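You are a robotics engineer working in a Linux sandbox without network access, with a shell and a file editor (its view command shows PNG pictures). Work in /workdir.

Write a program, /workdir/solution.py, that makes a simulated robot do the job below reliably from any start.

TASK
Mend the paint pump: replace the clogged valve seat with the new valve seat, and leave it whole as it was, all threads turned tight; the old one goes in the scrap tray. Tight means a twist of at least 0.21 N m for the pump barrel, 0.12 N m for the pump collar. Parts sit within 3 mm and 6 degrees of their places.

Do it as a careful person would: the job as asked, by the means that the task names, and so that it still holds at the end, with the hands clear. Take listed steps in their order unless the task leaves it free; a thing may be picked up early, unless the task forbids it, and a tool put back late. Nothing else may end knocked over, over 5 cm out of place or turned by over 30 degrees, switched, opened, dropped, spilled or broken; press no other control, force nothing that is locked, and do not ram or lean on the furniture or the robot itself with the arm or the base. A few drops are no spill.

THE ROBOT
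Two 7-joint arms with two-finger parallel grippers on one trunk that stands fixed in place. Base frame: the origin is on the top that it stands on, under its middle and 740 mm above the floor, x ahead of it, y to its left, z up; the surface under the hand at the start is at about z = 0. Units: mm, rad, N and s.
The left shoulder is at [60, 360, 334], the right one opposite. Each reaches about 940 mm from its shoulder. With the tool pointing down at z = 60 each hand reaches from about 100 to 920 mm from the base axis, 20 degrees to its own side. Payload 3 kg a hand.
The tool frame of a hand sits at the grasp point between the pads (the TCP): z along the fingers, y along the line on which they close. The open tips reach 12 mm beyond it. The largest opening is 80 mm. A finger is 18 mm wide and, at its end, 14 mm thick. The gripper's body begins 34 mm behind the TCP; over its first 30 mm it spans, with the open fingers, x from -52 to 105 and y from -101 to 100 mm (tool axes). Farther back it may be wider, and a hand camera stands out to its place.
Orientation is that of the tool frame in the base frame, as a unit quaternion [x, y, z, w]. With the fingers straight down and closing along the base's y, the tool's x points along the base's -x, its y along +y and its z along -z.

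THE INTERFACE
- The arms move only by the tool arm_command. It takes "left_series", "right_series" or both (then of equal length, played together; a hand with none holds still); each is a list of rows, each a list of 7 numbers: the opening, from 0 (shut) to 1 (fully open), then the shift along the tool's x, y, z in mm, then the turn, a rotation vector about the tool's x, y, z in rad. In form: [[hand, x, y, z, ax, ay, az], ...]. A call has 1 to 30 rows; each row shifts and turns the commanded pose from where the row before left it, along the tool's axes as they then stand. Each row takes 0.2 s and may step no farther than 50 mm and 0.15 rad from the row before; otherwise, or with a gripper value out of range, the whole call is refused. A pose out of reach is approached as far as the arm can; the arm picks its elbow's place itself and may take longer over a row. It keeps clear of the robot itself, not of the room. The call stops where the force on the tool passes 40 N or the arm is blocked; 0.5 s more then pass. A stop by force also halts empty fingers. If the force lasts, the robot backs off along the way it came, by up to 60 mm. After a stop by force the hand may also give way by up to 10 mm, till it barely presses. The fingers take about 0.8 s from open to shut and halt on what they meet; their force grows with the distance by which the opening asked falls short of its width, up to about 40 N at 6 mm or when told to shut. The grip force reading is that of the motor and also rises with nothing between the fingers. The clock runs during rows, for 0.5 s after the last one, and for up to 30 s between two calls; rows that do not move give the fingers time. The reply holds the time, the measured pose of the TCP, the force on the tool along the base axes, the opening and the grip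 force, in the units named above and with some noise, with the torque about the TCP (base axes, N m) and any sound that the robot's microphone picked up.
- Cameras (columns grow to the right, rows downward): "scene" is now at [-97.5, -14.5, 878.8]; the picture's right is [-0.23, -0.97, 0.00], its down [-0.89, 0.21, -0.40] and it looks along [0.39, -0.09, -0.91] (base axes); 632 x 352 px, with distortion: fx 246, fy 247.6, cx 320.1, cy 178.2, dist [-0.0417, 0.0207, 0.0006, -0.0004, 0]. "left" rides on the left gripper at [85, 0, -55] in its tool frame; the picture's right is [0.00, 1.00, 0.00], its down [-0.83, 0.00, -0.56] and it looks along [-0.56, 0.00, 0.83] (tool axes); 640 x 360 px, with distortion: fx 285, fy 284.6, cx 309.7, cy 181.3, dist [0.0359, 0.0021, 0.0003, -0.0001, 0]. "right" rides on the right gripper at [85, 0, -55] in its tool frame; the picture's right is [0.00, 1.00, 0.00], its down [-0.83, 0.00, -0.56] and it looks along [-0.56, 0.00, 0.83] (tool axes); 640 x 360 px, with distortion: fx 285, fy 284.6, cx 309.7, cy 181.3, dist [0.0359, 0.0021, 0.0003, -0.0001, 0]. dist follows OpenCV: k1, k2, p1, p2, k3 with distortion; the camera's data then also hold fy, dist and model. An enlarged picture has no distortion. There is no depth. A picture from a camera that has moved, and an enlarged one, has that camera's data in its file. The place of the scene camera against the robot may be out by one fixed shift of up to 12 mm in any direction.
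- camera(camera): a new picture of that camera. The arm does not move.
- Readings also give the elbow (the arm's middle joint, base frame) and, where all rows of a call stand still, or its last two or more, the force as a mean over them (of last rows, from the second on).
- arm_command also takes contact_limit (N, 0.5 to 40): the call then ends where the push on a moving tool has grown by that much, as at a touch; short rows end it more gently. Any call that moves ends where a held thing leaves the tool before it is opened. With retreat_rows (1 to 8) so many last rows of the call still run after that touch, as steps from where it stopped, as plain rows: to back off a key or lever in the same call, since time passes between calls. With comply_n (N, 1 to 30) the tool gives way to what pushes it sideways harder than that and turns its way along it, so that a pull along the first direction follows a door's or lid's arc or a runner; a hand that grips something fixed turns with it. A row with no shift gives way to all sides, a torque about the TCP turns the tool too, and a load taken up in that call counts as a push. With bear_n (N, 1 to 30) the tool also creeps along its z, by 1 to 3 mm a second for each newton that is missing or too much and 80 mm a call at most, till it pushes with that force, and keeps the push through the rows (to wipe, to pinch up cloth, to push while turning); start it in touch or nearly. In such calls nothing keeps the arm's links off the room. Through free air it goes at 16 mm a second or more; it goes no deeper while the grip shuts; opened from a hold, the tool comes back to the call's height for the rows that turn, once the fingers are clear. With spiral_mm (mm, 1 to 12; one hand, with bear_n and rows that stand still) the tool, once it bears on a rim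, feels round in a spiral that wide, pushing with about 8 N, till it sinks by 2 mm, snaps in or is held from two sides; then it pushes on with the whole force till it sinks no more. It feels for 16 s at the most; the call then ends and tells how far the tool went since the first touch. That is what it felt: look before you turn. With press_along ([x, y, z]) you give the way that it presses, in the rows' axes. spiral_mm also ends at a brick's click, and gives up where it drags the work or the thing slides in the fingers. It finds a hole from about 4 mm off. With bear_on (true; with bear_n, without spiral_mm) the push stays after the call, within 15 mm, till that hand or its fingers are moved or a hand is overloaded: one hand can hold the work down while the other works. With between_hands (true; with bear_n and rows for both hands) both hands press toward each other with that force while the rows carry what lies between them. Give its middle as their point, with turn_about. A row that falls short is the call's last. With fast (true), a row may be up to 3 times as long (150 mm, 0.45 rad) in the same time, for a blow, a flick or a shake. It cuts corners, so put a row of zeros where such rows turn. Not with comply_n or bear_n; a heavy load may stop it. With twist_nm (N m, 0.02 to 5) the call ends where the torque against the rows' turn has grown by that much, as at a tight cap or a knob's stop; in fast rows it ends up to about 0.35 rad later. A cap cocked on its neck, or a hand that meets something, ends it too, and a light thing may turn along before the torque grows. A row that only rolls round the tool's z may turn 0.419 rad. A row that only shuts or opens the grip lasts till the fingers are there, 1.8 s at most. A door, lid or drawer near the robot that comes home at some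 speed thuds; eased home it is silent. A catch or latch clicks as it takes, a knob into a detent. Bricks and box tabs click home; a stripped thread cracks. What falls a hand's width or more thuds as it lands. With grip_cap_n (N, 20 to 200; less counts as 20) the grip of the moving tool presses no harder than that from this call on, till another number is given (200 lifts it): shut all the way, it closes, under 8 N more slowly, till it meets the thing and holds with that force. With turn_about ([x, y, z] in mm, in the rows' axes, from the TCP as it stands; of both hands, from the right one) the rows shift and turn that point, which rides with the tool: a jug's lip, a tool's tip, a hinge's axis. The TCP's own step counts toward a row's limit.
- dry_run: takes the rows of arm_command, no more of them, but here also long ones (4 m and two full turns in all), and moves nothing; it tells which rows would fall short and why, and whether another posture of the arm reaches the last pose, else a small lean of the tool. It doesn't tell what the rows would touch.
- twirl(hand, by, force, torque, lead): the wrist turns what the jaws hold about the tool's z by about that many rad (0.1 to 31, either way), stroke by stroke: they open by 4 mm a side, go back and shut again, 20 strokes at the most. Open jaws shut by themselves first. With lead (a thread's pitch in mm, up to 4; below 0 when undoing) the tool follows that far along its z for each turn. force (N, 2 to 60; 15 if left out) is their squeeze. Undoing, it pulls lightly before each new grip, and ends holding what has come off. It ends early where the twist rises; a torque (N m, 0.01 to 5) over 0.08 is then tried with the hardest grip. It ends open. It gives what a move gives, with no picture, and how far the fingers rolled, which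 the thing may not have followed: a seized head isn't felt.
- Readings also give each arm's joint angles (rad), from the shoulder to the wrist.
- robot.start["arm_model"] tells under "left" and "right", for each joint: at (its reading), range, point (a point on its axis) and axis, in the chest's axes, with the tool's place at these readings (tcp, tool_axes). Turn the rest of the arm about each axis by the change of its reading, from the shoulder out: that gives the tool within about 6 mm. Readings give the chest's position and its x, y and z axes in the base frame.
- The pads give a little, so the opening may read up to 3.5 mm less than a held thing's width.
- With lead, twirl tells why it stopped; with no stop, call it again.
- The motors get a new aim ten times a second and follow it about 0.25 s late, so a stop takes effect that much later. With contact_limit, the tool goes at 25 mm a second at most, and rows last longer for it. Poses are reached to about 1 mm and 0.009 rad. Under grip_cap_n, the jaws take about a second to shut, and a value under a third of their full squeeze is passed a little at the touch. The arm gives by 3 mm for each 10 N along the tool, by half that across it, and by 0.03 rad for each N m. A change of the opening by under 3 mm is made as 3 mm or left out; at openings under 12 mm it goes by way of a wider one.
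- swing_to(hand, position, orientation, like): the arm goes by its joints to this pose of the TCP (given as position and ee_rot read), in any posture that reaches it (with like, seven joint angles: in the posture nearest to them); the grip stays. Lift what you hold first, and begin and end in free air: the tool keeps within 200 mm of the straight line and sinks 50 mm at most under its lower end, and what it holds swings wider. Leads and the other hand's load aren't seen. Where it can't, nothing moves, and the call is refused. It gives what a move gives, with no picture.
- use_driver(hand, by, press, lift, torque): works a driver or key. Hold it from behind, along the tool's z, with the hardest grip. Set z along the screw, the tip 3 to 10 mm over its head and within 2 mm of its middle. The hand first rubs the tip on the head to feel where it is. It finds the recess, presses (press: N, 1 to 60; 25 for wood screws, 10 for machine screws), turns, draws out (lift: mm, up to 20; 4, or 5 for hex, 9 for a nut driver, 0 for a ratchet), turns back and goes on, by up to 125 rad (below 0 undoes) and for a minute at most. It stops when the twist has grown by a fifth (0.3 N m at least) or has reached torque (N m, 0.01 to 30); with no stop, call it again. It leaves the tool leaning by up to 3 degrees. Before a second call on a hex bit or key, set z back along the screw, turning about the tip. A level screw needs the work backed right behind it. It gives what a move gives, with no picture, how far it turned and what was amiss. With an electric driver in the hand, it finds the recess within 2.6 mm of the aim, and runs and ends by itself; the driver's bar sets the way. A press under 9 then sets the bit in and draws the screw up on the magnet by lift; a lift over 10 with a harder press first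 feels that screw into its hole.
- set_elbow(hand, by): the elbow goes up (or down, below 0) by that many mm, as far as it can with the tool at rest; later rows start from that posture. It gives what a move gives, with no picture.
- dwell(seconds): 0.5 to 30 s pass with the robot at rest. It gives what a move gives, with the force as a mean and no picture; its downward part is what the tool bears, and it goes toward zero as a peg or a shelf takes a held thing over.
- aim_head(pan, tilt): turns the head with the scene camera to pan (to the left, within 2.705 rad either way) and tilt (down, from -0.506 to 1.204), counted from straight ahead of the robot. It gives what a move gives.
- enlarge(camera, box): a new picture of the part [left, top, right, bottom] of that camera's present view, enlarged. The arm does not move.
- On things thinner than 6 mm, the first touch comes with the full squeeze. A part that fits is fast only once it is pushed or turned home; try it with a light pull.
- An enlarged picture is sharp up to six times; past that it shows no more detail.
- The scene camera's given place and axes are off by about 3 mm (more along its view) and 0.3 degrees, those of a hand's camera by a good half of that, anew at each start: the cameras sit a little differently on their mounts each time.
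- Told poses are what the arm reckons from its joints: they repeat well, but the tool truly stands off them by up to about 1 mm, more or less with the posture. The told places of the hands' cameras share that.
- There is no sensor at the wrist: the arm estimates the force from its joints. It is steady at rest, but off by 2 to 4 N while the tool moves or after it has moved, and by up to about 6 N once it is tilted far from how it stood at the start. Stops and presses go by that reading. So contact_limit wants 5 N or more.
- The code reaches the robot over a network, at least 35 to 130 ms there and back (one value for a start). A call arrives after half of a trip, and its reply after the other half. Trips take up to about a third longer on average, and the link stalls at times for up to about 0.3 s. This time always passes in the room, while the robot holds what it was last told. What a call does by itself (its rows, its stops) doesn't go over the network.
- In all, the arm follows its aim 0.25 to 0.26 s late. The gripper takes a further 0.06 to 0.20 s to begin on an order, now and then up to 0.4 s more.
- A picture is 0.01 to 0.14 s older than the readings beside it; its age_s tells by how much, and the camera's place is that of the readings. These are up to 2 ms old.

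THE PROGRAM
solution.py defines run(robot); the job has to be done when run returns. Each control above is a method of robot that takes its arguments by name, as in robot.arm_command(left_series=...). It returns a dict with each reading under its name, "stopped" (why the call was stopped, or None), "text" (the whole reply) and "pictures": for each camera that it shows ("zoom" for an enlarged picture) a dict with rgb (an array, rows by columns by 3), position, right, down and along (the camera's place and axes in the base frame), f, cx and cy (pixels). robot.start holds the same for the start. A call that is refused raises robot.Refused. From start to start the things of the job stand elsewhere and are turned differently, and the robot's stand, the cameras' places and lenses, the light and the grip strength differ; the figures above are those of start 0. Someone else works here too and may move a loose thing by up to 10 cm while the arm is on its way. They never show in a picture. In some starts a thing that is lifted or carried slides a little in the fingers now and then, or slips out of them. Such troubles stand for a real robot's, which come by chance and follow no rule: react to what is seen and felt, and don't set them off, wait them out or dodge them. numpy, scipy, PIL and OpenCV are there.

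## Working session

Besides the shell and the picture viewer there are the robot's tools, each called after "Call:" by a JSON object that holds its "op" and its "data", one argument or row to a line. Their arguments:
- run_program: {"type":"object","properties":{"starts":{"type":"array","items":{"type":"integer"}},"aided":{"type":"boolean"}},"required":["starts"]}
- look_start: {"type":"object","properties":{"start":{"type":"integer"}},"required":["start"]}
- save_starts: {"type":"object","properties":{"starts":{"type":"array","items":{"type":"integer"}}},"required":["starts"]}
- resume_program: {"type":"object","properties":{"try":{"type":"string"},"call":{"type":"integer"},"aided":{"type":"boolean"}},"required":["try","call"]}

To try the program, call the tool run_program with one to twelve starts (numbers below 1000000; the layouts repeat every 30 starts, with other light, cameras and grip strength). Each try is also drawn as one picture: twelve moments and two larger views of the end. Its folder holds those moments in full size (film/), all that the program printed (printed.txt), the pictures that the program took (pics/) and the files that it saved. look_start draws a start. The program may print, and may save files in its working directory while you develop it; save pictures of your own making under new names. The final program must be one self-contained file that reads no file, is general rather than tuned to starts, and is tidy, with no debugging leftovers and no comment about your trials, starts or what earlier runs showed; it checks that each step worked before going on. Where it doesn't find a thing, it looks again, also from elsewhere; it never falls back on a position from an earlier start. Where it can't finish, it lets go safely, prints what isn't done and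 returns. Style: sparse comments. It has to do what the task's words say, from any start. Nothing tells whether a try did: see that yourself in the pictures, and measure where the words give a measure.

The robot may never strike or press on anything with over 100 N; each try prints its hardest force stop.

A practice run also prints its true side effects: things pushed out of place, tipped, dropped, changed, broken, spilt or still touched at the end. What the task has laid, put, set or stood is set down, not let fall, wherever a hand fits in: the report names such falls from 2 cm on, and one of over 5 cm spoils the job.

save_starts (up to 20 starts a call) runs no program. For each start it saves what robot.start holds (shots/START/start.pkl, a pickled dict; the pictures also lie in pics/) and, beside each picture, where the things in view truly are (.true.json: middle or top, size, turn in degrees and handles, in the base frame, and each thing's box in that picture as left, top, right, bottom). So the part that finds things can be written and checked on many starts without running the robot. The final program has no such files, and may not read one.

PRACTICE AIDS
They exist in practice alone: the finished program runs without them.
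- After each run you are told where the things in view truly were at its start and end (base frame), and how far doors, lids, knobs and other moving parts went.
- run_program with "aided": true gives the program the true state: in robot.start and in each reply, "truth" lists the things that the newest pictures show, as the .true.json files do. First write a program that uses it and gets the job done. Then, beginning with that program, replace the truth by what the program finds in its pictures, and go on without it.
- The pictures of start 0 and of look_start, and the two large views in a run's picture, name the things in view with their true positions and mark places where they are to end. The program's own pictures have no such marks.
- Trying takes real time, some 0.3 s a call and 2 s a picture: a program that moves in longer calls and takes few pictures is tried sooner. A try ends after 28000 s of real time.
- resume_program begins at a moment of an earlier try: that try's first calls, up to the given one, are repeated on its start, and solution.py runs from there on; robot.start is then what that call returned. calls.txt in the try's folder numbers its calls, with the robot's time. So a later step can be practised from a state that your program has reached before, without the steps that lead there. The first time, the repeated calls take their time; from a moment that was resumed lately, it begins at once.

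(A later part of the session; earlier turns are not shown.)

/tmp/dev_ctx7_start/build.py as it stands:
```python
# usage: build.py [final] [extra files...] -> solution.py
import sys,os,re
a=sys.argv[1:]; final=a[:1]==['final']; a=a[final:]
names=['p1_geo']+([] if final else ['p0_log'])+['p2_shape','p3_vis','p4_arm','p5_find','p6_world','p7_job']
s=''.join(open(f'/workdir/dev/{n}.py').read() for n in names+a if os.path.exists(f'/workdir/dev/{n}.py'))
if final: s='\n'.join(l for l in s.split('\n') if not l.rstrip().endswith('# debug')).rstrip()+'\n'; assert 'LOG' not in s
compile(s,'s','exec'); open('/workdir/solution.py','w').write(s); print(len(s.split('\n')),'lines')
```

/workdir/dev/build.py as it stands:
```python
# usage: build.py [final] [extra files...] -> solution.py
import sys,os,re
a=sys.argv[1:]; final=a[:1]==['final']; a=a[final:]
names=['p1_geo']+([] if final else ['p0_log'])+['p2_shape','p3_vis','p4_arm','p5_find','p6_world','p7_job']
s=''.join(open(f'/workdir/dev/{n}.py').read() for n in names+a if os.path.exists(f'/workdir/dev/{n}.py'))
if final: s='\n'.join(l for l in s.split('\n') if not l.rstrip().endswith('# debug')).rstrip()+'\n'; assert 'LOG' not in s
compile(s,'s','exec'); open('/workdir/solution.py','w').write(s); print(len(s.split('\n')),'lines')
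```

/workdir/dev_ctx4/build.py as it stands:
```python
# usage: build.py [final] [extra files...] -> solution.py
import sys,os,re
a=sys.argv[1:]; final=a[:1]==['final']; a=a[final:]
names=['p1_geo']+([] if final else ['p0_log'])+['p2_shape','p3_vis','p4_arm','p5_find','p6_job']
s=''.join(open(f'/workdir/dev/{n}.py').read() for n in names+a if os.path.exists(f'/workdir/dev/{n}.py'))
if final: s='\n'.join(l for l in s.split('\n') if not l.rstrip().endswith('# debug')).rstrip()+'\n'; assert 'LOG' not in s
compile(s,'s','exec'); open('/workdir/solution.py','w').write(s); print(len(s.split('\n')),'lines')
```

```bash
cd /workdir && sed -n 420,800p dev/p7_job.py; cat dev/x31.py
```

```text
    def wind(self, angle, press):
        """Grip the barrel and turn it, with the hand aimed `press` mm low so that the tub holds on the table.

        On the way the hand draws the tub toward its place.
        """
        arm = self.wrench
        way = self.orbit(self.at_barrel(self.rise, 0), -max(angle, 0))
        arm.go(self.at_barrel(self.rise), *way, step=20)
        arm.settle(way[-1], 0.6)
        before = arm.p
        if not 34 < arm.shut() < 46:
            raise Failed('the barrel is not between the fingers')
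        give, draw = at_height(arm.p - before, 0), self.tub_place - self.tub.foot
        draw *= min(0.6, 0.4 * abs(angle)) * 25 / max(25, norm(draw))
        way = self.orbit(shifted(way[-1], -UP * press), angle, PITCH)
        LOG('   give', give[:2], 'draw', draw[:2])  # debug
        arm.go(*(shifted(pose, 2 * give + k * draw) for pose, k in zip(way, np.linspace(0, 1, len(way)))), step=3)

    def let_off(self, angle):
        """Let go after a turn, stand off and look; gives the angle by which the tub went along."""
        arm = self.wrench
        LOG('   twist', arm.torque[2], arm.force)  # debug
        arm.open(58)
        self.set_tub(at_height(backed(arm.pose, -3), 0))
        way = self.orbit(arm.pose, -min(angle, 0))
        arm.go(*way, shifted(way[-1], 75 * toward(self.last)), self.at_barrel(), step=20)
        seen, along = self.sight_barrel()
        self.rise = np.clip(0.7 * (self.rise + PITCH * (angle - along) / TAU) + 0.3 * seen, 0, THREAD + 0.5)
        LOG('stroke', np.degrees([angle, along, self.yaw]).round(1), 'rise', round(self.rise, 2), round(seen, 2))  # debug
        return along

    def stroke(self, angle, press):
        self.wind(angle, press)
        return self.let_off(angle)

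    def unscrew(self):
        """Undo the barrel, and keep hold of it."""
        arm, self.tight = self.wrench, False
        self.approach_barrel()
        stuck = self.rise < 1.5
        for _ in range(int(6 * TAU / self.span)):
            if stuck:
                stuck = self.stroke(0.45, 2.7) > 0.2
            elif self.rise + PITCH * self.span / TAU < THREAD + 0.4:
                stuck = self.stroke(self.span, 0.8) > 0.5
            else:
                self.clear_nozzle()
                self.wind(self.span, 0.5)
                height, force = arm.p[2], arm.force[2]
                arm.nudge(UP * 3.5, 1.2)
                LOG('pull', arm.p[2] - height, arm.force[2] - force)  # debug
                if arm.p[2] - height > 2.2 and arm.force[2] - force > -6.5:
                    return
                arm.nudge(-UP * 3.5, 1.2)
                self.let_off(self.span)
        raise Failed('the barrel does not come off')

    def parking(self, arm, tilt=SIDEWAYS):
        """Where the barrel can stand, and the side to hold it from. A level hand has room only at the lid."""
        sides = self.last + np.radians([0, 20, -20, 40, -40, 60, -60, 90, -90, 130, -130])
        places, least = product(islice(self.bare_spots(85), 40), sides), 22 if tilt < 1.2 else 8
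        if tilt > 1.3:
            places = [(foot, side) for side in sides for foot in [self.tub.at(LID) + 50 * toward(side)]
                      if all(norm(p.body.middle() - foot) > 45 for p in self.parts if p.body and not p.fitted)]
        for foot, side in places:
            ways = [(a, [side_grip(foot + UP * (UNDER_COLLAR + up), side, back, t)
                         for up, back in ((150, 0), (0, 0), (15, 75), (150, 75))])
                    for a, t in {(arm, tilt), (self.wrench, SIDEWAYS)}]
            if all(a.room(poses, a.hull(58), self.obstacles(a, self.barrel, self.head), 0.25) > least
                   for a, poses in ways):
                return foot, side
        raise Failed('there is no room to set the barrel down')

    def sight_pump(self):
        """The held pump as the hand's camera sees it, or None. Until it slides, little but the head shows."""
        LOG.tag = 'cap'  # debug
        known, across = Body(PUMP, self.load().foot, self.load().axes), self.hand.axes[:, 1]
        view, frame = self.hand.look(known.at(CAP), 40), np.array([np.cross(across, UP), UP, across])
        shifts, tries, found = grid((-3, 9.1, 1.5), (-12, 6.1, 1.5), (-2, 2.1, 2)), [], []
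        for swing in np.arange(-0.6, 0.31, 0.04):
            body = known.moved([0, 0, 0], across * swing, UNDER_COLLAR)
            scores = view.match(body, shifts @ frame, 1.0) - 0.01 * np.abs(shifts[:, 0])
            tries.append((scores.max(), body.moved(shifts[scores.argmax()] @ frame)))
        for _, first in sorted(tries, key=lambda t: -t[0])[:4]:
            def posed(x):
                return first.moved(x[:3] @ frame, across * x[3], UNDER_COLLAR)

            body = posed(fit(lambda x: [(view, posed(x))], [1, 2, 2, 0.04], (1.5, 1.2, 0.8, 0.5, 0.35)))
            found.append((view.match(body)[0], body))
        score, body = max(found, key=lambda t: t[0])
        LOG('   cap', (body.at(CAP) - known.at(CAP)) @ frame.T, round(score, 2), 'lean', round(np.degrees(lean(body.axes)), 1), LOG.truth('pump barrel', 'pump head'))  # debug
        return in_hand(body, self.hand.p, self.hand.axes) if score > 0.5 else None

    def follow_pump(self):
        """Correct the held barrel by how its head has moved in the hand; True if that is little."""
        arm, seen = self.hand, self.sight_pump()
        if seen is None:
            return False
        moved, self.cap = arm.axes @ (seen.at(CAP) - self.cap), seen.at(CAP)
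        if norm(moved) > 4:
            self.held = Body(BARREL, seen.foot, seen.axes)
            return False
        ahead = toward(arm.pose[3])
        swing = np.cross(UP, ahead) * (moved @ ahead) / (CAP - UNDER_COLLAR)
        self.held = in_hand(self.load().moved(UP * moved[2], swing, UNDER_COLLAR), arm.p, arm.axes)
        return True

    def park(self):
        arm, turned = self.hand, self.hand.pose[3]
        for _ in range(3):
            foot, side = self.parking(arm, upright_tilt(self.held))
            LOG('PLAN parking', foot.round(), np.degrees([side, upright_tilt(self.held)]).round())  # debug
            self.travel(arm, carry_pose(self.held, foot + UP * 45, side))
            if self.follow_pump():
                break
        self.set_loose_barrel(self.touch_down(foot, side, upright_tilt(self.held)))
        self.nozzle = side + np.pi if self.nozzle is None else self.nozzle + side - turned
        self.hand = None
        arm.open(58)
        arm.go(backed(arm.pose, 80), step=15)
        LOG.tag = 'parked'  # debug
        self.sight_parked(self.look(arm, self.barrel.body.at(80), 85))

    def take_off_barrel(self):
        arm = self.wrench
        self.parking(arm)
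        self.unscrew()
        self.set_loose_barrel(Body(BARREL, at_height(self.tub.foot, arm.p[2] - UNDER_COLLAR - 1.3)))
        self.cap = in_hand(self.barrel.body, arm.p, arm.axes).at(CAP)
        self.lift(arm, [self.barrel, self.head], UP * (222 - self.barrel.body.foot[2]))
        self.park()

    def barrel_grips(self):
        """Sides and tilts for the loose barrel: best is a grip that stands it up, with the nozzle coming right."""
        body = self.barrel.body
        if body.upright():
            wanted = self.last + (self.nozzle or 0) - self.first_nozzle - self.yaw
            return [(wanted + turned, SIDEWAYS) for turned in sorted(wrap(SIDES), key=abs)]
        heading = bearing(body.axes[:, 2])
        return [*product([heading + np.pi], (SIDEWAYS - lean(body.axes), -0.3, 0)), *product([heading], (0, 0.3, -0.3)),
                (heading + np.pi, 0.3)]

    def take_barrel(self, arms):
        """Pick the loose barrel up; False if none of the arms can."""
        body = self.barrel.body
        for (side, tilt), arm in product(self.barrel_grips(), arms):
            pose = side_grip(body.at(UNDER_COLLAR), side, 0, tilt)
            ways = [backed(pose, 80), backed(pose, 40), pose]
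            obstacles = self.obstacles(arm, self.barrel, self.head) + self.spout()
            if arm.room(ways, arm.hull(58), obstacles) > 4 and self.reach(arm, ways[0]):
                break
        else:
            return False
        LOG('PLAN barrel', arm.name[0], np.degrees([side, tilt]).round())  # debug
        arm.open(58)
        LOG.tag = 'parked'  # debug
        self.sight_parked(self.look(arm, body.at(80), 85))
        pose = side_grip(self.barrel.body.at(UNDER_COLLAR), side, 0, tilt)
        arm.go(backed(pose, 50), pose, step=15)
        arm.settle(pose, 0.6)
        if abs(arm.shut() - self.barrel.width) > 3:
            raise Failed('the barrel is not between the fingers')
        self.hand, self.held = arm, in_hand(self.barrel.body, arm.p, arm.axes)
        self.cap = (body.upright() and self.sight_pump() or self.held).at(CAP)
        self.lift(arm, [self.barrel, self.head], UP * 40)
        return True

    def barrel_waits(self):
        return self.barrel.body.upright() and self.barrel.body.foot[2] < 60

    def move_barrel(self):
        """Stand the loose barrel on a free patch of the table."""
        for _ in range(4):
            if not self.take_barrel(self.arms):
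                break
            self.empty_hand()
            if self.barrel.body is None:
                self.sight_parked(self.search(self.barrel))
            if self.barrel_waits():
                return
        raise Failed('the barrel cannot be stood on the table')

    def put_on_barrel(self):
        arm = self.wrench
        self.travel(arm, self.at_barrel())
        LOG.tag = 'stack'  # debug
        view = self.look(arm, self.tub.at(165), 70)
        self.sight_tub(view, 12)
        self.sight_yaw(view)
        if not self.take_barrel([arm]):
            self.move_barrel()
            if not self.take_barrel([arm]):
                raise Failed('the barrel cannot be brought to the tub')
        turned = arm.pose[3]
        for aside in (0, 1, -1, 1j, -1j):
            aim = self.tub.foot + 1.8 * turn(UP * self.last) @ [aside.real, aside.imag, 0]
            self.travel(arm, carry_pose(self.held, aim + UP * 228, self.last))
            if not self.follow_pump():
                raise Failed('the barrel has shifted in the fingers')
            arm.go(carry_pose(self.held, aim + UP * 208, self.last), step=8)
            arm.settle(carry_pose(self.held, aim + UP * 208, self.last), 0.4, self.held.foot)
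            # Once the cage is inside, a step in the bore may need a push to get past it.
            for height, push in ((177, 5), (164, 5), (148, 25)):
                pose = carry_pose(self.held, aim + UP * height, self.last)
                if arm.move(pose, step=4, contact_limit=7) and arm.move(pose, step=2, contact_limit=push):
                    break
                arm.settle(pose, 0.4, self.held.foot)
            else:
                self.rise = THREAD + self.lower(BOSS + THREAD, 9, 6)
                LOG('barrel set on', self.rise)  # debug
                if self.rise < THREAD + 2:
                    break
            arm.nudge(UP * (228 - self.load().foot[2]), 6)
        else:
            raise Failed('the barrel does not go over the parts')
        self.hand, self.nozzle = None, self.nozzle + self.last - turned
        self.fit_in(self.barrel, self.head)
        arm.go(*self.orbit(shifted(arm.pose, -UP), -self.span, PITCH))
        self.let_off(-self.span)

    def tighten(self):
        """Turn the barrel till the tub goes along although it is pressed down: that takes twice the twist asked."""
        self.approach_barrel()
        followed = 0.0
        for _ in range(int(5 * TAU / self.span) + 18):
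            angle = np.clip((self.rise - 1.1) * TAU / PITCH, 0.3, self.span)
            along = -self.stroke(-angle, 1.7)
            followed = (followed + along) * (along > 0.03 * angle)
            if followed > max(0.05, 0.15 * angle):
                self.tight = self.rise < 1.8
                break
        if not self.tight:
            self.take_off_barrel()
            raise Failed('the barrel does not screw home')

    def turn_tub_back(self):
        """Only the tightening way leaves the thread tight, so the tub may have to go all round."""
        self.approach_barrel()
        for _ in range(int(2 * TAU / self.span) + 4):
            self.stroke(-min(self.yaw % TAU, self.span), 0.4)
            if abs(self.yaw) < 0.2:
                return
        raise Failed('the tub does not turn back')

    def turn_head(self, angle):
        top = self.head.body.at(HEAD.height + 1)
        for arm, side in product(sorted(self.arms, key=lambda a: a is not self.wrench), self.nozzle + SIDES[::12]):
            poses = [pose_at(top, side + k * angle) for k in np.linspace(0, 1, 2 + int(abs(angle) / 0.14))]
            if (arm.room(poses, arm.hull(52), self.obstacles(arm, self.head)) > 8
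                    and self.reach(arm, backed(poses[0], 40))):
                arm.open(52)
                arm.go(poses[0], step=10)
                arm.settle(poses[0])
                arm.shut()
                arm.go(*poses[1:])
                arm.open(52)
                arm.go(backed(poses[-1], 40))
                self.nozzle += angle
                return
        raise Failed('the head cannot be reached')

    def clear_nozzle(self):
        """Turn the nozzle away if it points at the hand on the barrel."""
        apart = wrap(self.nozzle - self.last)
        if abs(apart) < 1.35:
            self.turn_head(np.copysign(1.7, apart) - apart)
            self.approach_barrel()

    def straighten_head(self):
        for _ in range(5):
            askew = self.sight_nozzle()
            if abs(askew) < 0.045:
                return
            self.turn_head(-np.clip(askew, -1.6, 1.6))
        raise Failed('the nozzle does not point as it did')

    def mend(self):
        """Do whatever is still to be done."""
        inner = (self.new, self.poppet, self.cage, self.spring)
        self.plan_strokes()
        if self.barrel.fitted and not all(part.fitted for part in inner):
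            self.take_off_barrel()
        if not self.barrel.fitted and not self.barrel_waits():
            self.move_barrel()
        for part in (self.cage, self.poppet):
            if part.fitted and self.old.fitted:
                self.set_aside(part)
        if not self.scrapped():
            self.scrap(self.old)
        for part in inner:
            if not part.fitted:
                self.insert(part)
        if not self.barrel.fitted:
            self.put_on_barrel()
        if not self.tight:
            self.tighten()
        if abs(self.yaw) > 0.4:
            self.turn_tub_back()
        self.straighten_head()
        self.withdraw(*self.arms)

    def scrapped(self):
        return bool(self.old.body) and self.in_tray(self.old.body.middle())

    def back_off(self):
        """Take the hands out of the work, with whatever is still between the fingers."""
        reply = self.robot.dwell(seconds=1.5)
        for arm in self.arms:
            arm.read(reply)
            if arm is self.hand:
                for part in self.carried:
                    part.last_seen = arm.p
                if arm.width > 8:
                    arm.held_width, foot = arm.width, self.load().foot
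                    over_neck = norm((foot - self.tub.foot)[:2]) < 40
                    arm.nudge(UP * max(20, over_neck * (222 - foot[2])), 8, contact_limit=20)
                    continue
                self.hand = None
            if not arm.opening:
                arm.open(arm.width + 18)
            if arm.p[2] < 330:
                arm.nudge(-85 * arm.axes[:, 2], 10, contact_limit=20)
                arm.nudge(UP * max(330 - arm.p[2], 1), 10, contact_limit=20)

    def empty_hand(self):
        """Set down what is held: upright if the grip allows that, else as it hangs."""
        if self.hand is None:
            return
        upright = upright_tilt(self.held)
        if self.barrel in self.carried and 0.8 < upright < 1.8:
            return self.park()
        tilt = np.clip(upright, -0.45, 0.72)
        spots = self.lid_spots() + self.table_spots()
        if abs(tilt - upright) > 0.35 or self.barrel in self.carried:
            tilt, spots = 0.0, self.table_spots()
        self.land(*self.carry(spots, 40, tilt))
        for part in self.carried:
            part.forget()

    def undone(self):
        left = [('the old seat is not in the scrap tray', not self.scrapped()),
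                ('the new seat is not fitted', not self.new.fitted),
                ('the pump is not whole', not all(p.fitted for p in self.parts if p not in (self.old, self.new))),
                ('the threads are not known to be tight', not self.tight)]
        return [words for words, so in left if so]

    def run(self):
        troubles = []
        while len(troubles) < 10 and max(map(troubles.count, troubles), default=0) < 4:
            try:
                if troubles:
                    self.back_off()
                if self.painted is None:
                    self.survey()
                    self.find_furniture()
                else:
                    self.spot_tub(TUB)
                    self.find_furniture()
                    self.empty_hand()
                    self.take_stock()
                self.find_lost()
                self.mend()
                print('Done: the new seat is fitted, the threads are tight and the old seat is in the tray.')
                return
            except Exception as trouble:
                troubles.append(str(trouble))
                LOG('TROUBLE', trouble, LOG.where())  # debug
        for step in (self.back_off, self.empty_hand, lambda: self.withdraw(*self.arms)):
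            with suppress(Exception):
                step()
        print('Not done:', '; '.join([troubles[-1], *self.undone()]))


def run(robot):
    Job(robot).run()


# practice only: scatter the parts and photograph them
def run(robot):
    j = Job(robot)
    rng = np.random.default_rng(int(abs(sum(robot.start['left_position']) + sum(robot.start['right_position'])) * 10) + 2)
    j.survey(); j.find_furniture(); j.find_lost(); j.plan_strokes(); j.take_off_barrel()
    for part in (j.cage, j.poppet, j.old, j.new):
        try:
            if j.take(part, j.table_spots() + j.lid_spots()) is None: continue
            arm = j.hand
            for _ in range(12):
                r = [rng.uniform(20, 75), rng.uniform(75, 130), rng.uniform(130, 280)][rng.integers(3)]
                p = j.tub.at(rng.uniform(165, 220)) + r * toward(rng.uniform(0, TAU))
                way = toward(rng.uniform(0, TAU)) * rng.uniform(5, 25)
                a, b = (pose_at(p + k * way, arm.pose[3], arm.pose[4]) for k in (-2, 2))
                if arm.room([a, b], np.vstack([arm.hull(45), arm.load]), j.obstacles(arm)) > 15 and j.reach(arm, a):
                    arm.opening, arm.held_width = (arm.width + 14) / 80, 0
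                    arm.nudge(4 * way, norm(way) + .01)
                    LOG('DROP', part.name, p - j.tub.foot)
                    break
            arm.open(45); j.hand = None
            arm.nudge(UP * 60, 20)
        except Failed as e:
            LOG('TROUBLE', e); j.back_off(); j.hand = None
            for a in j.arms: a.open(50)
    with suppress(Failed): j.withdraw(*j.arms)
    LOG.T = {}
    LOG.tag = 'tile'
    for x, y in product((50, 250, 450, 650), (-280, 100, 480)):
        j.look(None, np.array([x, y, 0.]), 120)
    LOG.tag = 'lidtile'; j.look(None, j.tub.at(LID), 120)
    with suppress(Failed):
        for a in (0.9, 0, -0.9):
            point = j.tub.foot + 120 * toward(a)
            LOG.tag = 'ring'; j.look(j.vantage(point, (300, 380)), point, 130)
        for name in ('spring', 'steel poppet', 'poppet cage', 'clogged valve seat', 'valve seat'):
            if name in LOG.T and 'centre' in LOG.T[name] and LOG.T[name]['centre'][2] > -10:
                LOG.tag = 'close ' + name
                j.inspect(np.array(LOG.T[name]['centre'], float), 42)
    with open('state.pkl', 'wb') as f:
        pickle.dump(dict(tub=j.tub.foot, tray=j.tray, leaflet=[(s.extents, s.origin, s.axes) for s in j.leaflet], barrel=j.barrel.body.foot, nozzle=j.nozzle,
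                         balance={c.name: c.balance for c in (j.scene, *(a.camera for a in j.arms))}, T=LOG.T), f)
```

```bash
cd /workdir && python3 dev/build.py x31 && tail -5 solution.py | cut -c1-150 && cp -r dev /tmp/dev_ctx8_start
```

```text
2073 lines
                LOG.tag = 'close ' + name
                j.inspect(np.array(LOG.T[name]['centre'], float), 42)
    with open('state.pkl', 'wb') as f:
        pickle.dump(dict(tub=j.tub.foot, tray=j.tray, leaflet=[(s.extents, s.origin, s.axes) for s in j.leaflet], barrel=j.barrel.body.foot, nozzle=j.
                         balance={c.name: c.balance for c in (j.scene, *(a.camera for a in j.arms))}, T=LOG.T), f)
```

Call:
{"op": "run_program", "data": {
  "starts": [73,74,75,76,77,78,79,90,91,92,93,94],
  "aided": true
}}

```text
start 73: the program ran to its end; ended at 440 s after 310 calls; force stops 0; side effects: pump valve old was dropped, not set down; picture: runs/037_start73/film.png
truly, at the start (base frame, mm): valve seat middle [213.0, 39.0, 10.0], turned 139.0 degrees; pump plunger middle [350.0, 150.0, 236.0], turned -90.0 degrees; pump barrel middle [350.0, 150.0, 178.0], turned -90.0 degrees; pump collar middle [350.0, 150.0, 222.0], turned -90.0 degrees; pump head middle [350.0, 129.0, 270.0], turned -90.0 degrees; pump scrap top [148.0, -90.0, 4.0], turned -5.0 degrees; leaflet middle [602.0, -3.0, 133.0], turned -79.0 degrees
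truly, at the end (base frame, mm): valve seat middle [326.0, 4.0, 10.0], turned 139.0 degrees; pump barrel middle [292.0, 299.0, 46.0], turned 36.0 degrees; pump collar middle [292.0, 299.0, 90.0], turned 36.0 degrees; pump head middle [286.0, 280.0, 112.0], turned -110.0 degrees; clogged valve seat middle [468.0, 508.0, 12.0], turned 102.0 degrees; pump scrap top [148.0, -90.0, 4.0], turned -5.0 degrees; paint tub middle [350.0, 150.0, 72.0], turned -90.0 degrees; scrap tray middle [148.0, -90.0, 14.0], turned -5.0 degrees; leaflet middle [602.0, -3.0, 133.0], turned -79.0 degrees

start 74: the program ran to its end; ended at 564 s after 407 calls; force stops 0; side effects: none; picture: runs/037_start74/film.png
truly, at the start (base frame, mm): valve seat middle [169.0, 149.0, 10.0], turned 70.0 degrees; pump plunger middle [300.0, 150.0, 236.0], turned -90.0 degrees; pump barrel middle [300.0, 150.0, 178.0], turned -90.0 degrees; pump collar middle [300.0, 150.0, 222.0], turned -90.0 degrees; pump head middle [300.0, 129.0, 270.0], turned -90.0 degrees; pump scrap top [136.0, -111.0, 4.0], turned -38.0 degrees; leaflet middle [509.0, -180.0, 133.0], turned -74.0 degrees
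truly, at the end (base frame, mm): valve seat middle [327.0, 194.0, 134.0], turned 70.0 degrees; steel poppet middle [348.0, 152.0, 133.0], turned -89.0 degrees; poppet cage middle [288.0, 95.0, 142.0], turned -88.0 degrees; spring middle [288.0, 95.0, 166.0], turned -88.0 degrees; pump plunger middle [378.0, 300.0, 78.0], turned -88.0 degrees; pump barrel middle [378.0, 299.0, 46.0], turned 49.0 degrees; pump collar middle [378.0, 299.0, 90.0], turned 49.0 degrees; pump head middle [379.0, 279.0, 112.0], turned -88.0 degrees; clogged valve seat middle [312.0, 85.0, 134.0], turned -90.0 degrees; pump scrap top [136.0, -111.0, 4.0], turned -38.0 degrees; paint tub middle [300.0, 150.0, 72.0], turned -90.0 degrees; scrap tray middle [136.0, -111.0, 14.0], turned -38.0 degrees; leaflet middle [509.0, -180.0, 133.0], turned -74.0 degrees

start 75: the program ran to its end; ended at 493 s after 311 calls; force stops 0; side effects: pump valve old was dropped, not set down; picture: runs/037_start75/film.png
truly, at the start (base frame, mm): valve seat middle [245.0, -48.0, 10.0], turned -139.0 degrees; pump barrel middle [350.0, 100.0, 178.0], turned -90.0 degrees; pump collar middle [350.0, 100.0, 222.0], turned -90.0 degrees; pump head middle [350.0, 79.0, 270.0], turned -90.0 degrees; pump scrap top [358.0, -179.0, 4.0], turned -83.0 degrees; leaflet middle [616.0, -71.0, 133.0], turned -98.0 degrees; easel back leg middle [953.0, 300.0, 553.0], turned to -0.0 degrees (shut 0.0, open 30.0); table easel middle [966.0, 448.0, 605.0], turned 175.0 degrees
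truly, at the end (base frame, mm): valve seat middle [198.0, 60.0, 10.0], turned -60.0 degrees; steel poppet middle [495.0, -84.0, 8.0], turned -31.0 degrees; poppet cage middle [296.0, 30.0, 13.0], turned 155.0 degrees; pump barrel middle [437.0, 239.0, 46.0], turned 60.0 degrees; pump collar middle [437.0, 239.0, 90.0], turned 60.0 degrees; pump head middle [438.0, 219.0, 112.0], turned -87.0 degrees; pump scrap top [358.0, -179.0, 4.0], turned -83.0 degrees; leaflet middle [616.0, -71.0, 133.0], turned -98.0 degrees; scrap tray middle [358.0, -179.0, 14.0], turned -83.0 degrees; paint tub middle [350.0, 100.0, 72.0], turned -89.0 degrees
truly, parts that move: easel back leg turns from 0 (shut) to 30 (open) degrees: -0 at the start, -0 to -0 on the way, -0 at the end

start 76: the program ran to its end; ended at 504 s after 329 calls; force stops 0; side effects: pump valve old was dropped, not set down; picture: runs/037_start76/film.png
truly, at the start (base frame, mm): valve seat middle [134.0, -16.0, 10.0], turned -70.0 degrees; pump barrel middle [250.0, 100.0, 178.0], turned -90.0 degrees; pump collar middle [250.0, 100.0, 222.0], turned -90.0 degrees; pump head middle [250.0, 79.0, 270.0], turned -90.0 degrees; pump scrap top [216.0, -154.0, 4.0], turned 57.0 degrees; leaflet middle [461.0, -194.0, 133.0], turned -94.0 degrees
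truly, at the end (base frame, mm): valve seat middle [291.0, 204.0, 10.0], turned -70.0 degrees; steel poppet middle [420.0, 167.0, 8.0], turned -127.0 degrees; pump barrel middle [345.0, 243.0, 46.0], turned 60.0 degrees; pump collar middle [345.0, 243.0, 90.0], turned 60.0 degrees; pump head middle [345.0, 223.0, 112.0], turned -88.0 degrees; clogged valve seat middle [235.0, -73.0, 10.0], turned -13.0 degrees; pump scrap top [216.0, -154.0, 4.0], turned 57.0 degrees; paint tub middle [252.0, 100.0, 72.0], turned -86.0 degrees; scrap tray middle [216.0, -154.0, 14.0], turned 57.0 degrees

start 77: the program ran to its end; ended at 512 s after 321 calls; force stops 0; side effects: pump valve old was dropped, not set down; picture: runs/037_start77/film.png
truly, at the start (base frame, mm): valve seat middle [344.0, -12.0, 10.0], turned -113.0 degrees; pump barrel middle [300.0, 150.0, 178.0], turned -90.0 degrees; pump collar middle [300.0, 150.0, 222.0], turned -90.0 degrees; pump head middle [300.0, 129.0, 270.0], turned -90.0 degrees; pump scrap top [328.0, -185.0, 4.0], turned -64.0 degrees; leaflet middle [555.0, 61.0, 133.0], turned -100.0 degrees; paint tub middle [300.0, 150.0, 72.0], turned -90.0 degrees; scrap tray middle [328.0, -185.0, 14.0], turned -64.0 degrees
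truly, at the end (base frame, mm): valve seat middle [343.0, 315.0, 12.0], turned 5.0 degrees; steel poppet middle [245.0, -85.0, 8.0], turned -9.0 degrees; poppet cage middle [439.0, 39.0, 18.0], turned -91.0 degrees; spring middle [440.0, 39.0, 42.0], turned -91.0 degrees; pump barrel middle [376.0, 299.0, 46.0], turned 54.0 degrees; pump collar middle [376.0, 299.0, 90.0], turned 54.0 degrees; pump head middle [377.0, 278.0, 112.0], turned -89.0 degrees; clogged valve seat middle [285.0, 69.0, 10.0], turned -99.0 degrees; pump scrap top [328.0, -185.0, 4.0], turned -64.0 degrees; paint tub middle [300.0, 151.0, 72.0], turned -89.0 degrees; leaflet middle [555.0, 61.0, 133.0], turned -100.0 degrees

start 78: the program ran to its end; ended at 512 s after 328 calls; force stops 0; side effects: pump valve old was dropped, not set down; picture: runs/037_start78/film.png
truly, at the start (base frame, mm): valve seat middle [318.0, 24.0, 10.0], turned -119.0 degrees; pump barrel middle [300.0, 150.0, 178.0], turned -90.0 degrees; pump collar middle [300.0, 150.0, 222.0], turned -90.0 degrees; pump head middle [300.0, 129.0, 270.0], turned -90.0 degrees; pump scrap top [165.0, -95.0, 4.0], turned -118.0 degrees; leaflet middle [557.0, -15.0, 133.0], turned -100.0 degrees
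truly, at the end (base frame, mm): valve seat middle [374.0, 112.0, 10.0], turned -124.0 degrees; spring middle [425.0, 126.0, 10.0], turned 0.0 degrees; pump barrel middle [378.0, 298.0, 46.0], turned 45.0 degrees; pump collar middle [378.0, 298.0, 90.0], turned 45.0 degrees; pump head middle [376.0, 277.0, 112.0], turned -93.0 degrees; clogged valve seat middle [247.0, 26.0, 10.0], turned 36.0 degrees; pump scrap top [165.0, -95.0, 4.0], turned -118.0 degrees; paint tub middle [300.0, 150.0, 72.0], turned -90.0 degrees; leaflet middle [557.0, -15.0, 133.0], turned -100.0 degrees; scrap tray middle [165.0, -95.0, 14.0], turned -118.0 degrees

start 79: the program ran to its end; ended at 476 s after 318 calls; force stops 0; side effects: pump valve old was dropped, not set down; picture: runs/037_start79/film.png
truly, at the start (base frame, mm): valve seat middle [202.0, -109.0, 10.0], turned 68.0 degrees; pump barrel middle [350.0, 150.0, 178.0], turned -90.0 degrees; pump collar middle [350.0, 150.0, 222.0], turned -90.0 degrees; pump head middle [350.0, 129.0, 270.0], turned -90.0 degrees; pump scrap top [336.0, -103.0, 4.0], turned -111.0 degrees; leaflet middle [590.0, -70.0, 133.0], turned -85.0 degrees; paint tub middle [350.0, 150.0, 72.0], turned -90.0 degrees; scrap tray middle [336.0, -103.0, 14.0], turned -111.0 degrees
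truly, at the end (base frame, mm): valve seat middle [478.0, 277.0, 13.0], turned -27.0 degrees; poppet cage middle [461.0, 312.0, 18.0], turned -121.0 degrees; spring middle [406.0, 343.0, 10.0], turned -55.0 degrees; pump barrel middle [287.0, 301.0, 46.0], turned 36.0 degrees; pump collar middle [287.0, 301.0, 90.0], turned 36.0 degrees; pump head middle [281.0, 281.0, 112.0], turned -109.0 degrees; clogged valve seat middle [316.0, 33.0, 10.0], turned -90.0 degrees; pump scrap top [336.0, -104.0, 4.0], turned -112.0 degrees; paint tub middle [350.0, 150.0, 72.0], turned -89.0 degrees; leaflet middle [590.0, -70.0, 133.0], turned -85.0 degrees; scrap tray middle [336.0, -104.0, 14.0], turned -112.0 degrees

start 90: the program ran to its end; ended at 450 s after 318 calls; force stops 0; side effects: none; picture: runs/037_start90/film.png
truly, at the start (base frame, mm): valve seat middle [371.0, -109.0, 10.0], turned 58.0 degrees; pump barrel middle [350.0, 100.0, 178.0], turned -90.0 degrees; pump collar middle [350.0, 100.0, 222.0], turned -90.0 degrees; pump head middle [350.0, 79.0, 270.0], turned -90.0 degrees; pump scrap top [188.0, -114.0, 4.0], turned -144.0 degrees; leaflet middle [615.0, 11.0, 133.0], turned -88.0 degrees; easel back leg middle [953.0, 301.0, 553.0], turned to -0.0 degrees (shut 0.0, open 30.0)
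truly, at the end (base frame, mm): valve seat middle [454.0, 55.0, 12.0], turned -111.0 degrees; steel poppet middle [444.0, 99.0, 8.0], turned 127.0 degrees; pump barrel middle [353.0, 270.0, 46.0], turned 39.0 degrees; pump collar middle [353.0, 270.0, 90.0], turned 39.0 degrees; pump head middle [347.0, 250.0, 112.0], turned -108.0 degrees; clogged valve seat middle [403.0, 112.0, 134.0], turned -65.0 degrees; pump scrap top [188.0, -114.0, 4.0], turned -144.0 degrees; paint tub middle [350.0, 100.0, 72.0], turned -90.0 degrees; leaflet middle [615.0, 11.0, 133.0], turned -88.0 degrees; scrap tray middle [188.0, -114.0, 14.0], turned -144.0 degrees
truly, parts that move: easel back leg turns from 0 (shut) to 30 (open) degrees: -0 at the start, -0 to -0 on the way, -0 at the end

start 91: the program ran to its end; ended at 488 s after 313 calls; force stops 0; side effects: pump valve old was dropped, not set down; picture: runs/037_start91/film.png
truly, at the start (base frame, mm): valve seat middle [119.0, -14.0, 10.0], turned -70.0 degrees; pump barrel middle [300.0, 50.0, 178.0], turned -90.0 degrees; pump collar middle [300.0, 50.0, 222.0], turned -90.0 degrees; pump head middle [300.0, 29.0, 270.0], turned -90.0 degrees; pump scrap top [180.0, -144.0, 4.0], turned -80.0 degrees; leaflet middle [589.0, -190.0, 133.0], turned -90.0 degrees; paint tub middle [300.0, 50.0, 72.0], turned -90.0 degrees
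truly, at the end (base frame, mm): valve seat middle [270.0, 102.0, 134.0], turned -68.0 degrees; poppet cage middle [266.0, -61.0, 14.0], turned -64.0 degrees; spring middle [293.0, -45.0, 10.0], turned -62.0 degrees; pump barrel middle [324.0, 211.0, 46.0], turned 34.0 degrees; pump collar middle [324.0, 211.0, 90.0], turned 34.0 degrees; pump head middle [319.0, 191.0, 112.0], turned -108.0 degrees; clogged valve seat middle [468.0, -94.0, 12.0], turned 100.0 degrees; pump scrap top [180.0, -144.0, 4.0], turned -80.0 degrees; paint tub middle [300.0, 50.0, 72.0], turned -90.0 degrees; scrap tray middle [180.0, -144.0, 14.0], turned -80.0 degrees

start 92: the program ran to its end; ended at 496 s after 315 calls; force stops 0; side effects: none; picture: runs/037_start92/film.png
truly, at the start (base frame, mm): pump barrel middle [250.0, 100.0, 178.0], turned -90.0 degrees; pump collar middle [250.0, 100.0, 222.0], turned -90.0 degrees; pump head middle [250.0, 79.0, 270.0], turned -90.0 degrees; pump scrap top [291.0, -91.0, 4.0], turned -110.0 degrees; leaflet middle [531.0, 25.0, 133.0], turned -94.0 degrees
truly, at the end (base frame, mm): valve seat middle [-117.0, -161.0, 12.0], turned 81.0 degrees; pump barrel middle [264.0, 269.0, 46.0], turned 37.0 degrees; clogged valve seat middle [201.0, 59.0, 134.0], turned -89.0 degrees; pump scrap top [291.0, -91.0, 4.0], turned -110.0 degrees; paint tub middle [250.0, 99.0, 72.0], turned -89.0 degrees; scrap tray middle [291.0, -91.0, 14.0], turned -110.0 degrees; leaflet middle [531.0, 25.0, 133.0], turned -94.0 degrees

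start 93: the program ran to its end; ended at 429 s after 281 calls; force stops 0; side effects: none; picture: runs/037_start93/film.png
truly, at the start (base frame, mm): valve seat middle [416.0, 18.0, 10.0], turned 115.0 degrees; pump barrel middle [350.0, 150.0, 178.0], turned -90.0 degrees; pump collar middle [350.0, 150.0, 222.0], turned -90.0 degrees; pump head middle [350.0, 129.0, 270.0], turned -90.0 degrees; pump scrap top [161.0, 1.0, 4.0], turned 46.0 degrees; leaflet middle [603.0, 67.0, 133.0], turned -93.0 degrees; paint tub middle [350.0, 150.0, 72.0], turned -90.0 degrees
truly, at the end (base frame, mm): valve seat middle [311.0, 130.0, 134.0], turned 115.0 degrees; poppet cage middle [350.0, 150.0, 165.0], turned -92.0 degrees; spring middle [349.0, 150.0, 189.0], turned -90.0 degrees; pump barrel middle [346.0, 330.0, 46.0], turned 55.0 degrees; clogged valve seat middle [350.0, 150.0, 146.0], turned -91.0 degrees; pump scrap top [161.0, 1.0, 4.0], turned 46.0 degrees; paint tub middle [350.0, 150.0, 72.0], turned -90.0 degrees; scrap tray middle [161.0, 1.0, 14.0], turned 46.0 degrees; leaflet middle [603.0, 67.0, 133.0], turned -93.0 degrees

start 94: the program ran to its end; ended at 720 s after 516 calls; force stops 0; side effects: none; picture: runs/037_start94/film.png
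truly, at the start (base frame, mm): valve seat middle [331.0, 19.0, 10.0], turned -172.0 degrees; pump barrel middle [300.0, 150.0, 178.0], turned -90.0 degrees; pump collar middle [300.0, 150.0, 222.0], turned -90.0 degrees; pump head middle [300.0, 129.0, 270.0], turned -90.0 degrees; pump scrap top [245.0, -118.0, 4.0], turned -129.0 degrees; leaflet middle [499.0, -31.0, 133.0], turned -89.0 degrees; paint tub middle [300.0, 150.0, 72.0], turned -90.0 degrees
truly, at the end (base frame, mm): valve seat middle [300.0, 158.0, 154.0], turned -139.0 degrees; poppet cage middle [248.0, 129.0, 142.0], turned -89.0 degrees; spring middle [248.0, 130.0, 166.0], turned -89.0 degrees; pump barrel middle [380.0, 302.0, 46.0], turned 15.0 degrees; clogged valve seat middle [271.0, 114.0, 134.0], turned -67.0 degrees; pump scrap top [245.0, -118.0, 4.0], turned -129.0 degrees; paint tub middle [300.0, 150.0, 72.0], turned -90.0 degrees; leaflet middle [499.0, -31.0, 133.0], turned -89.0 degrees; scrap tray middle [245.0, -118.0, 14.0], turned -129.0 degrees
```

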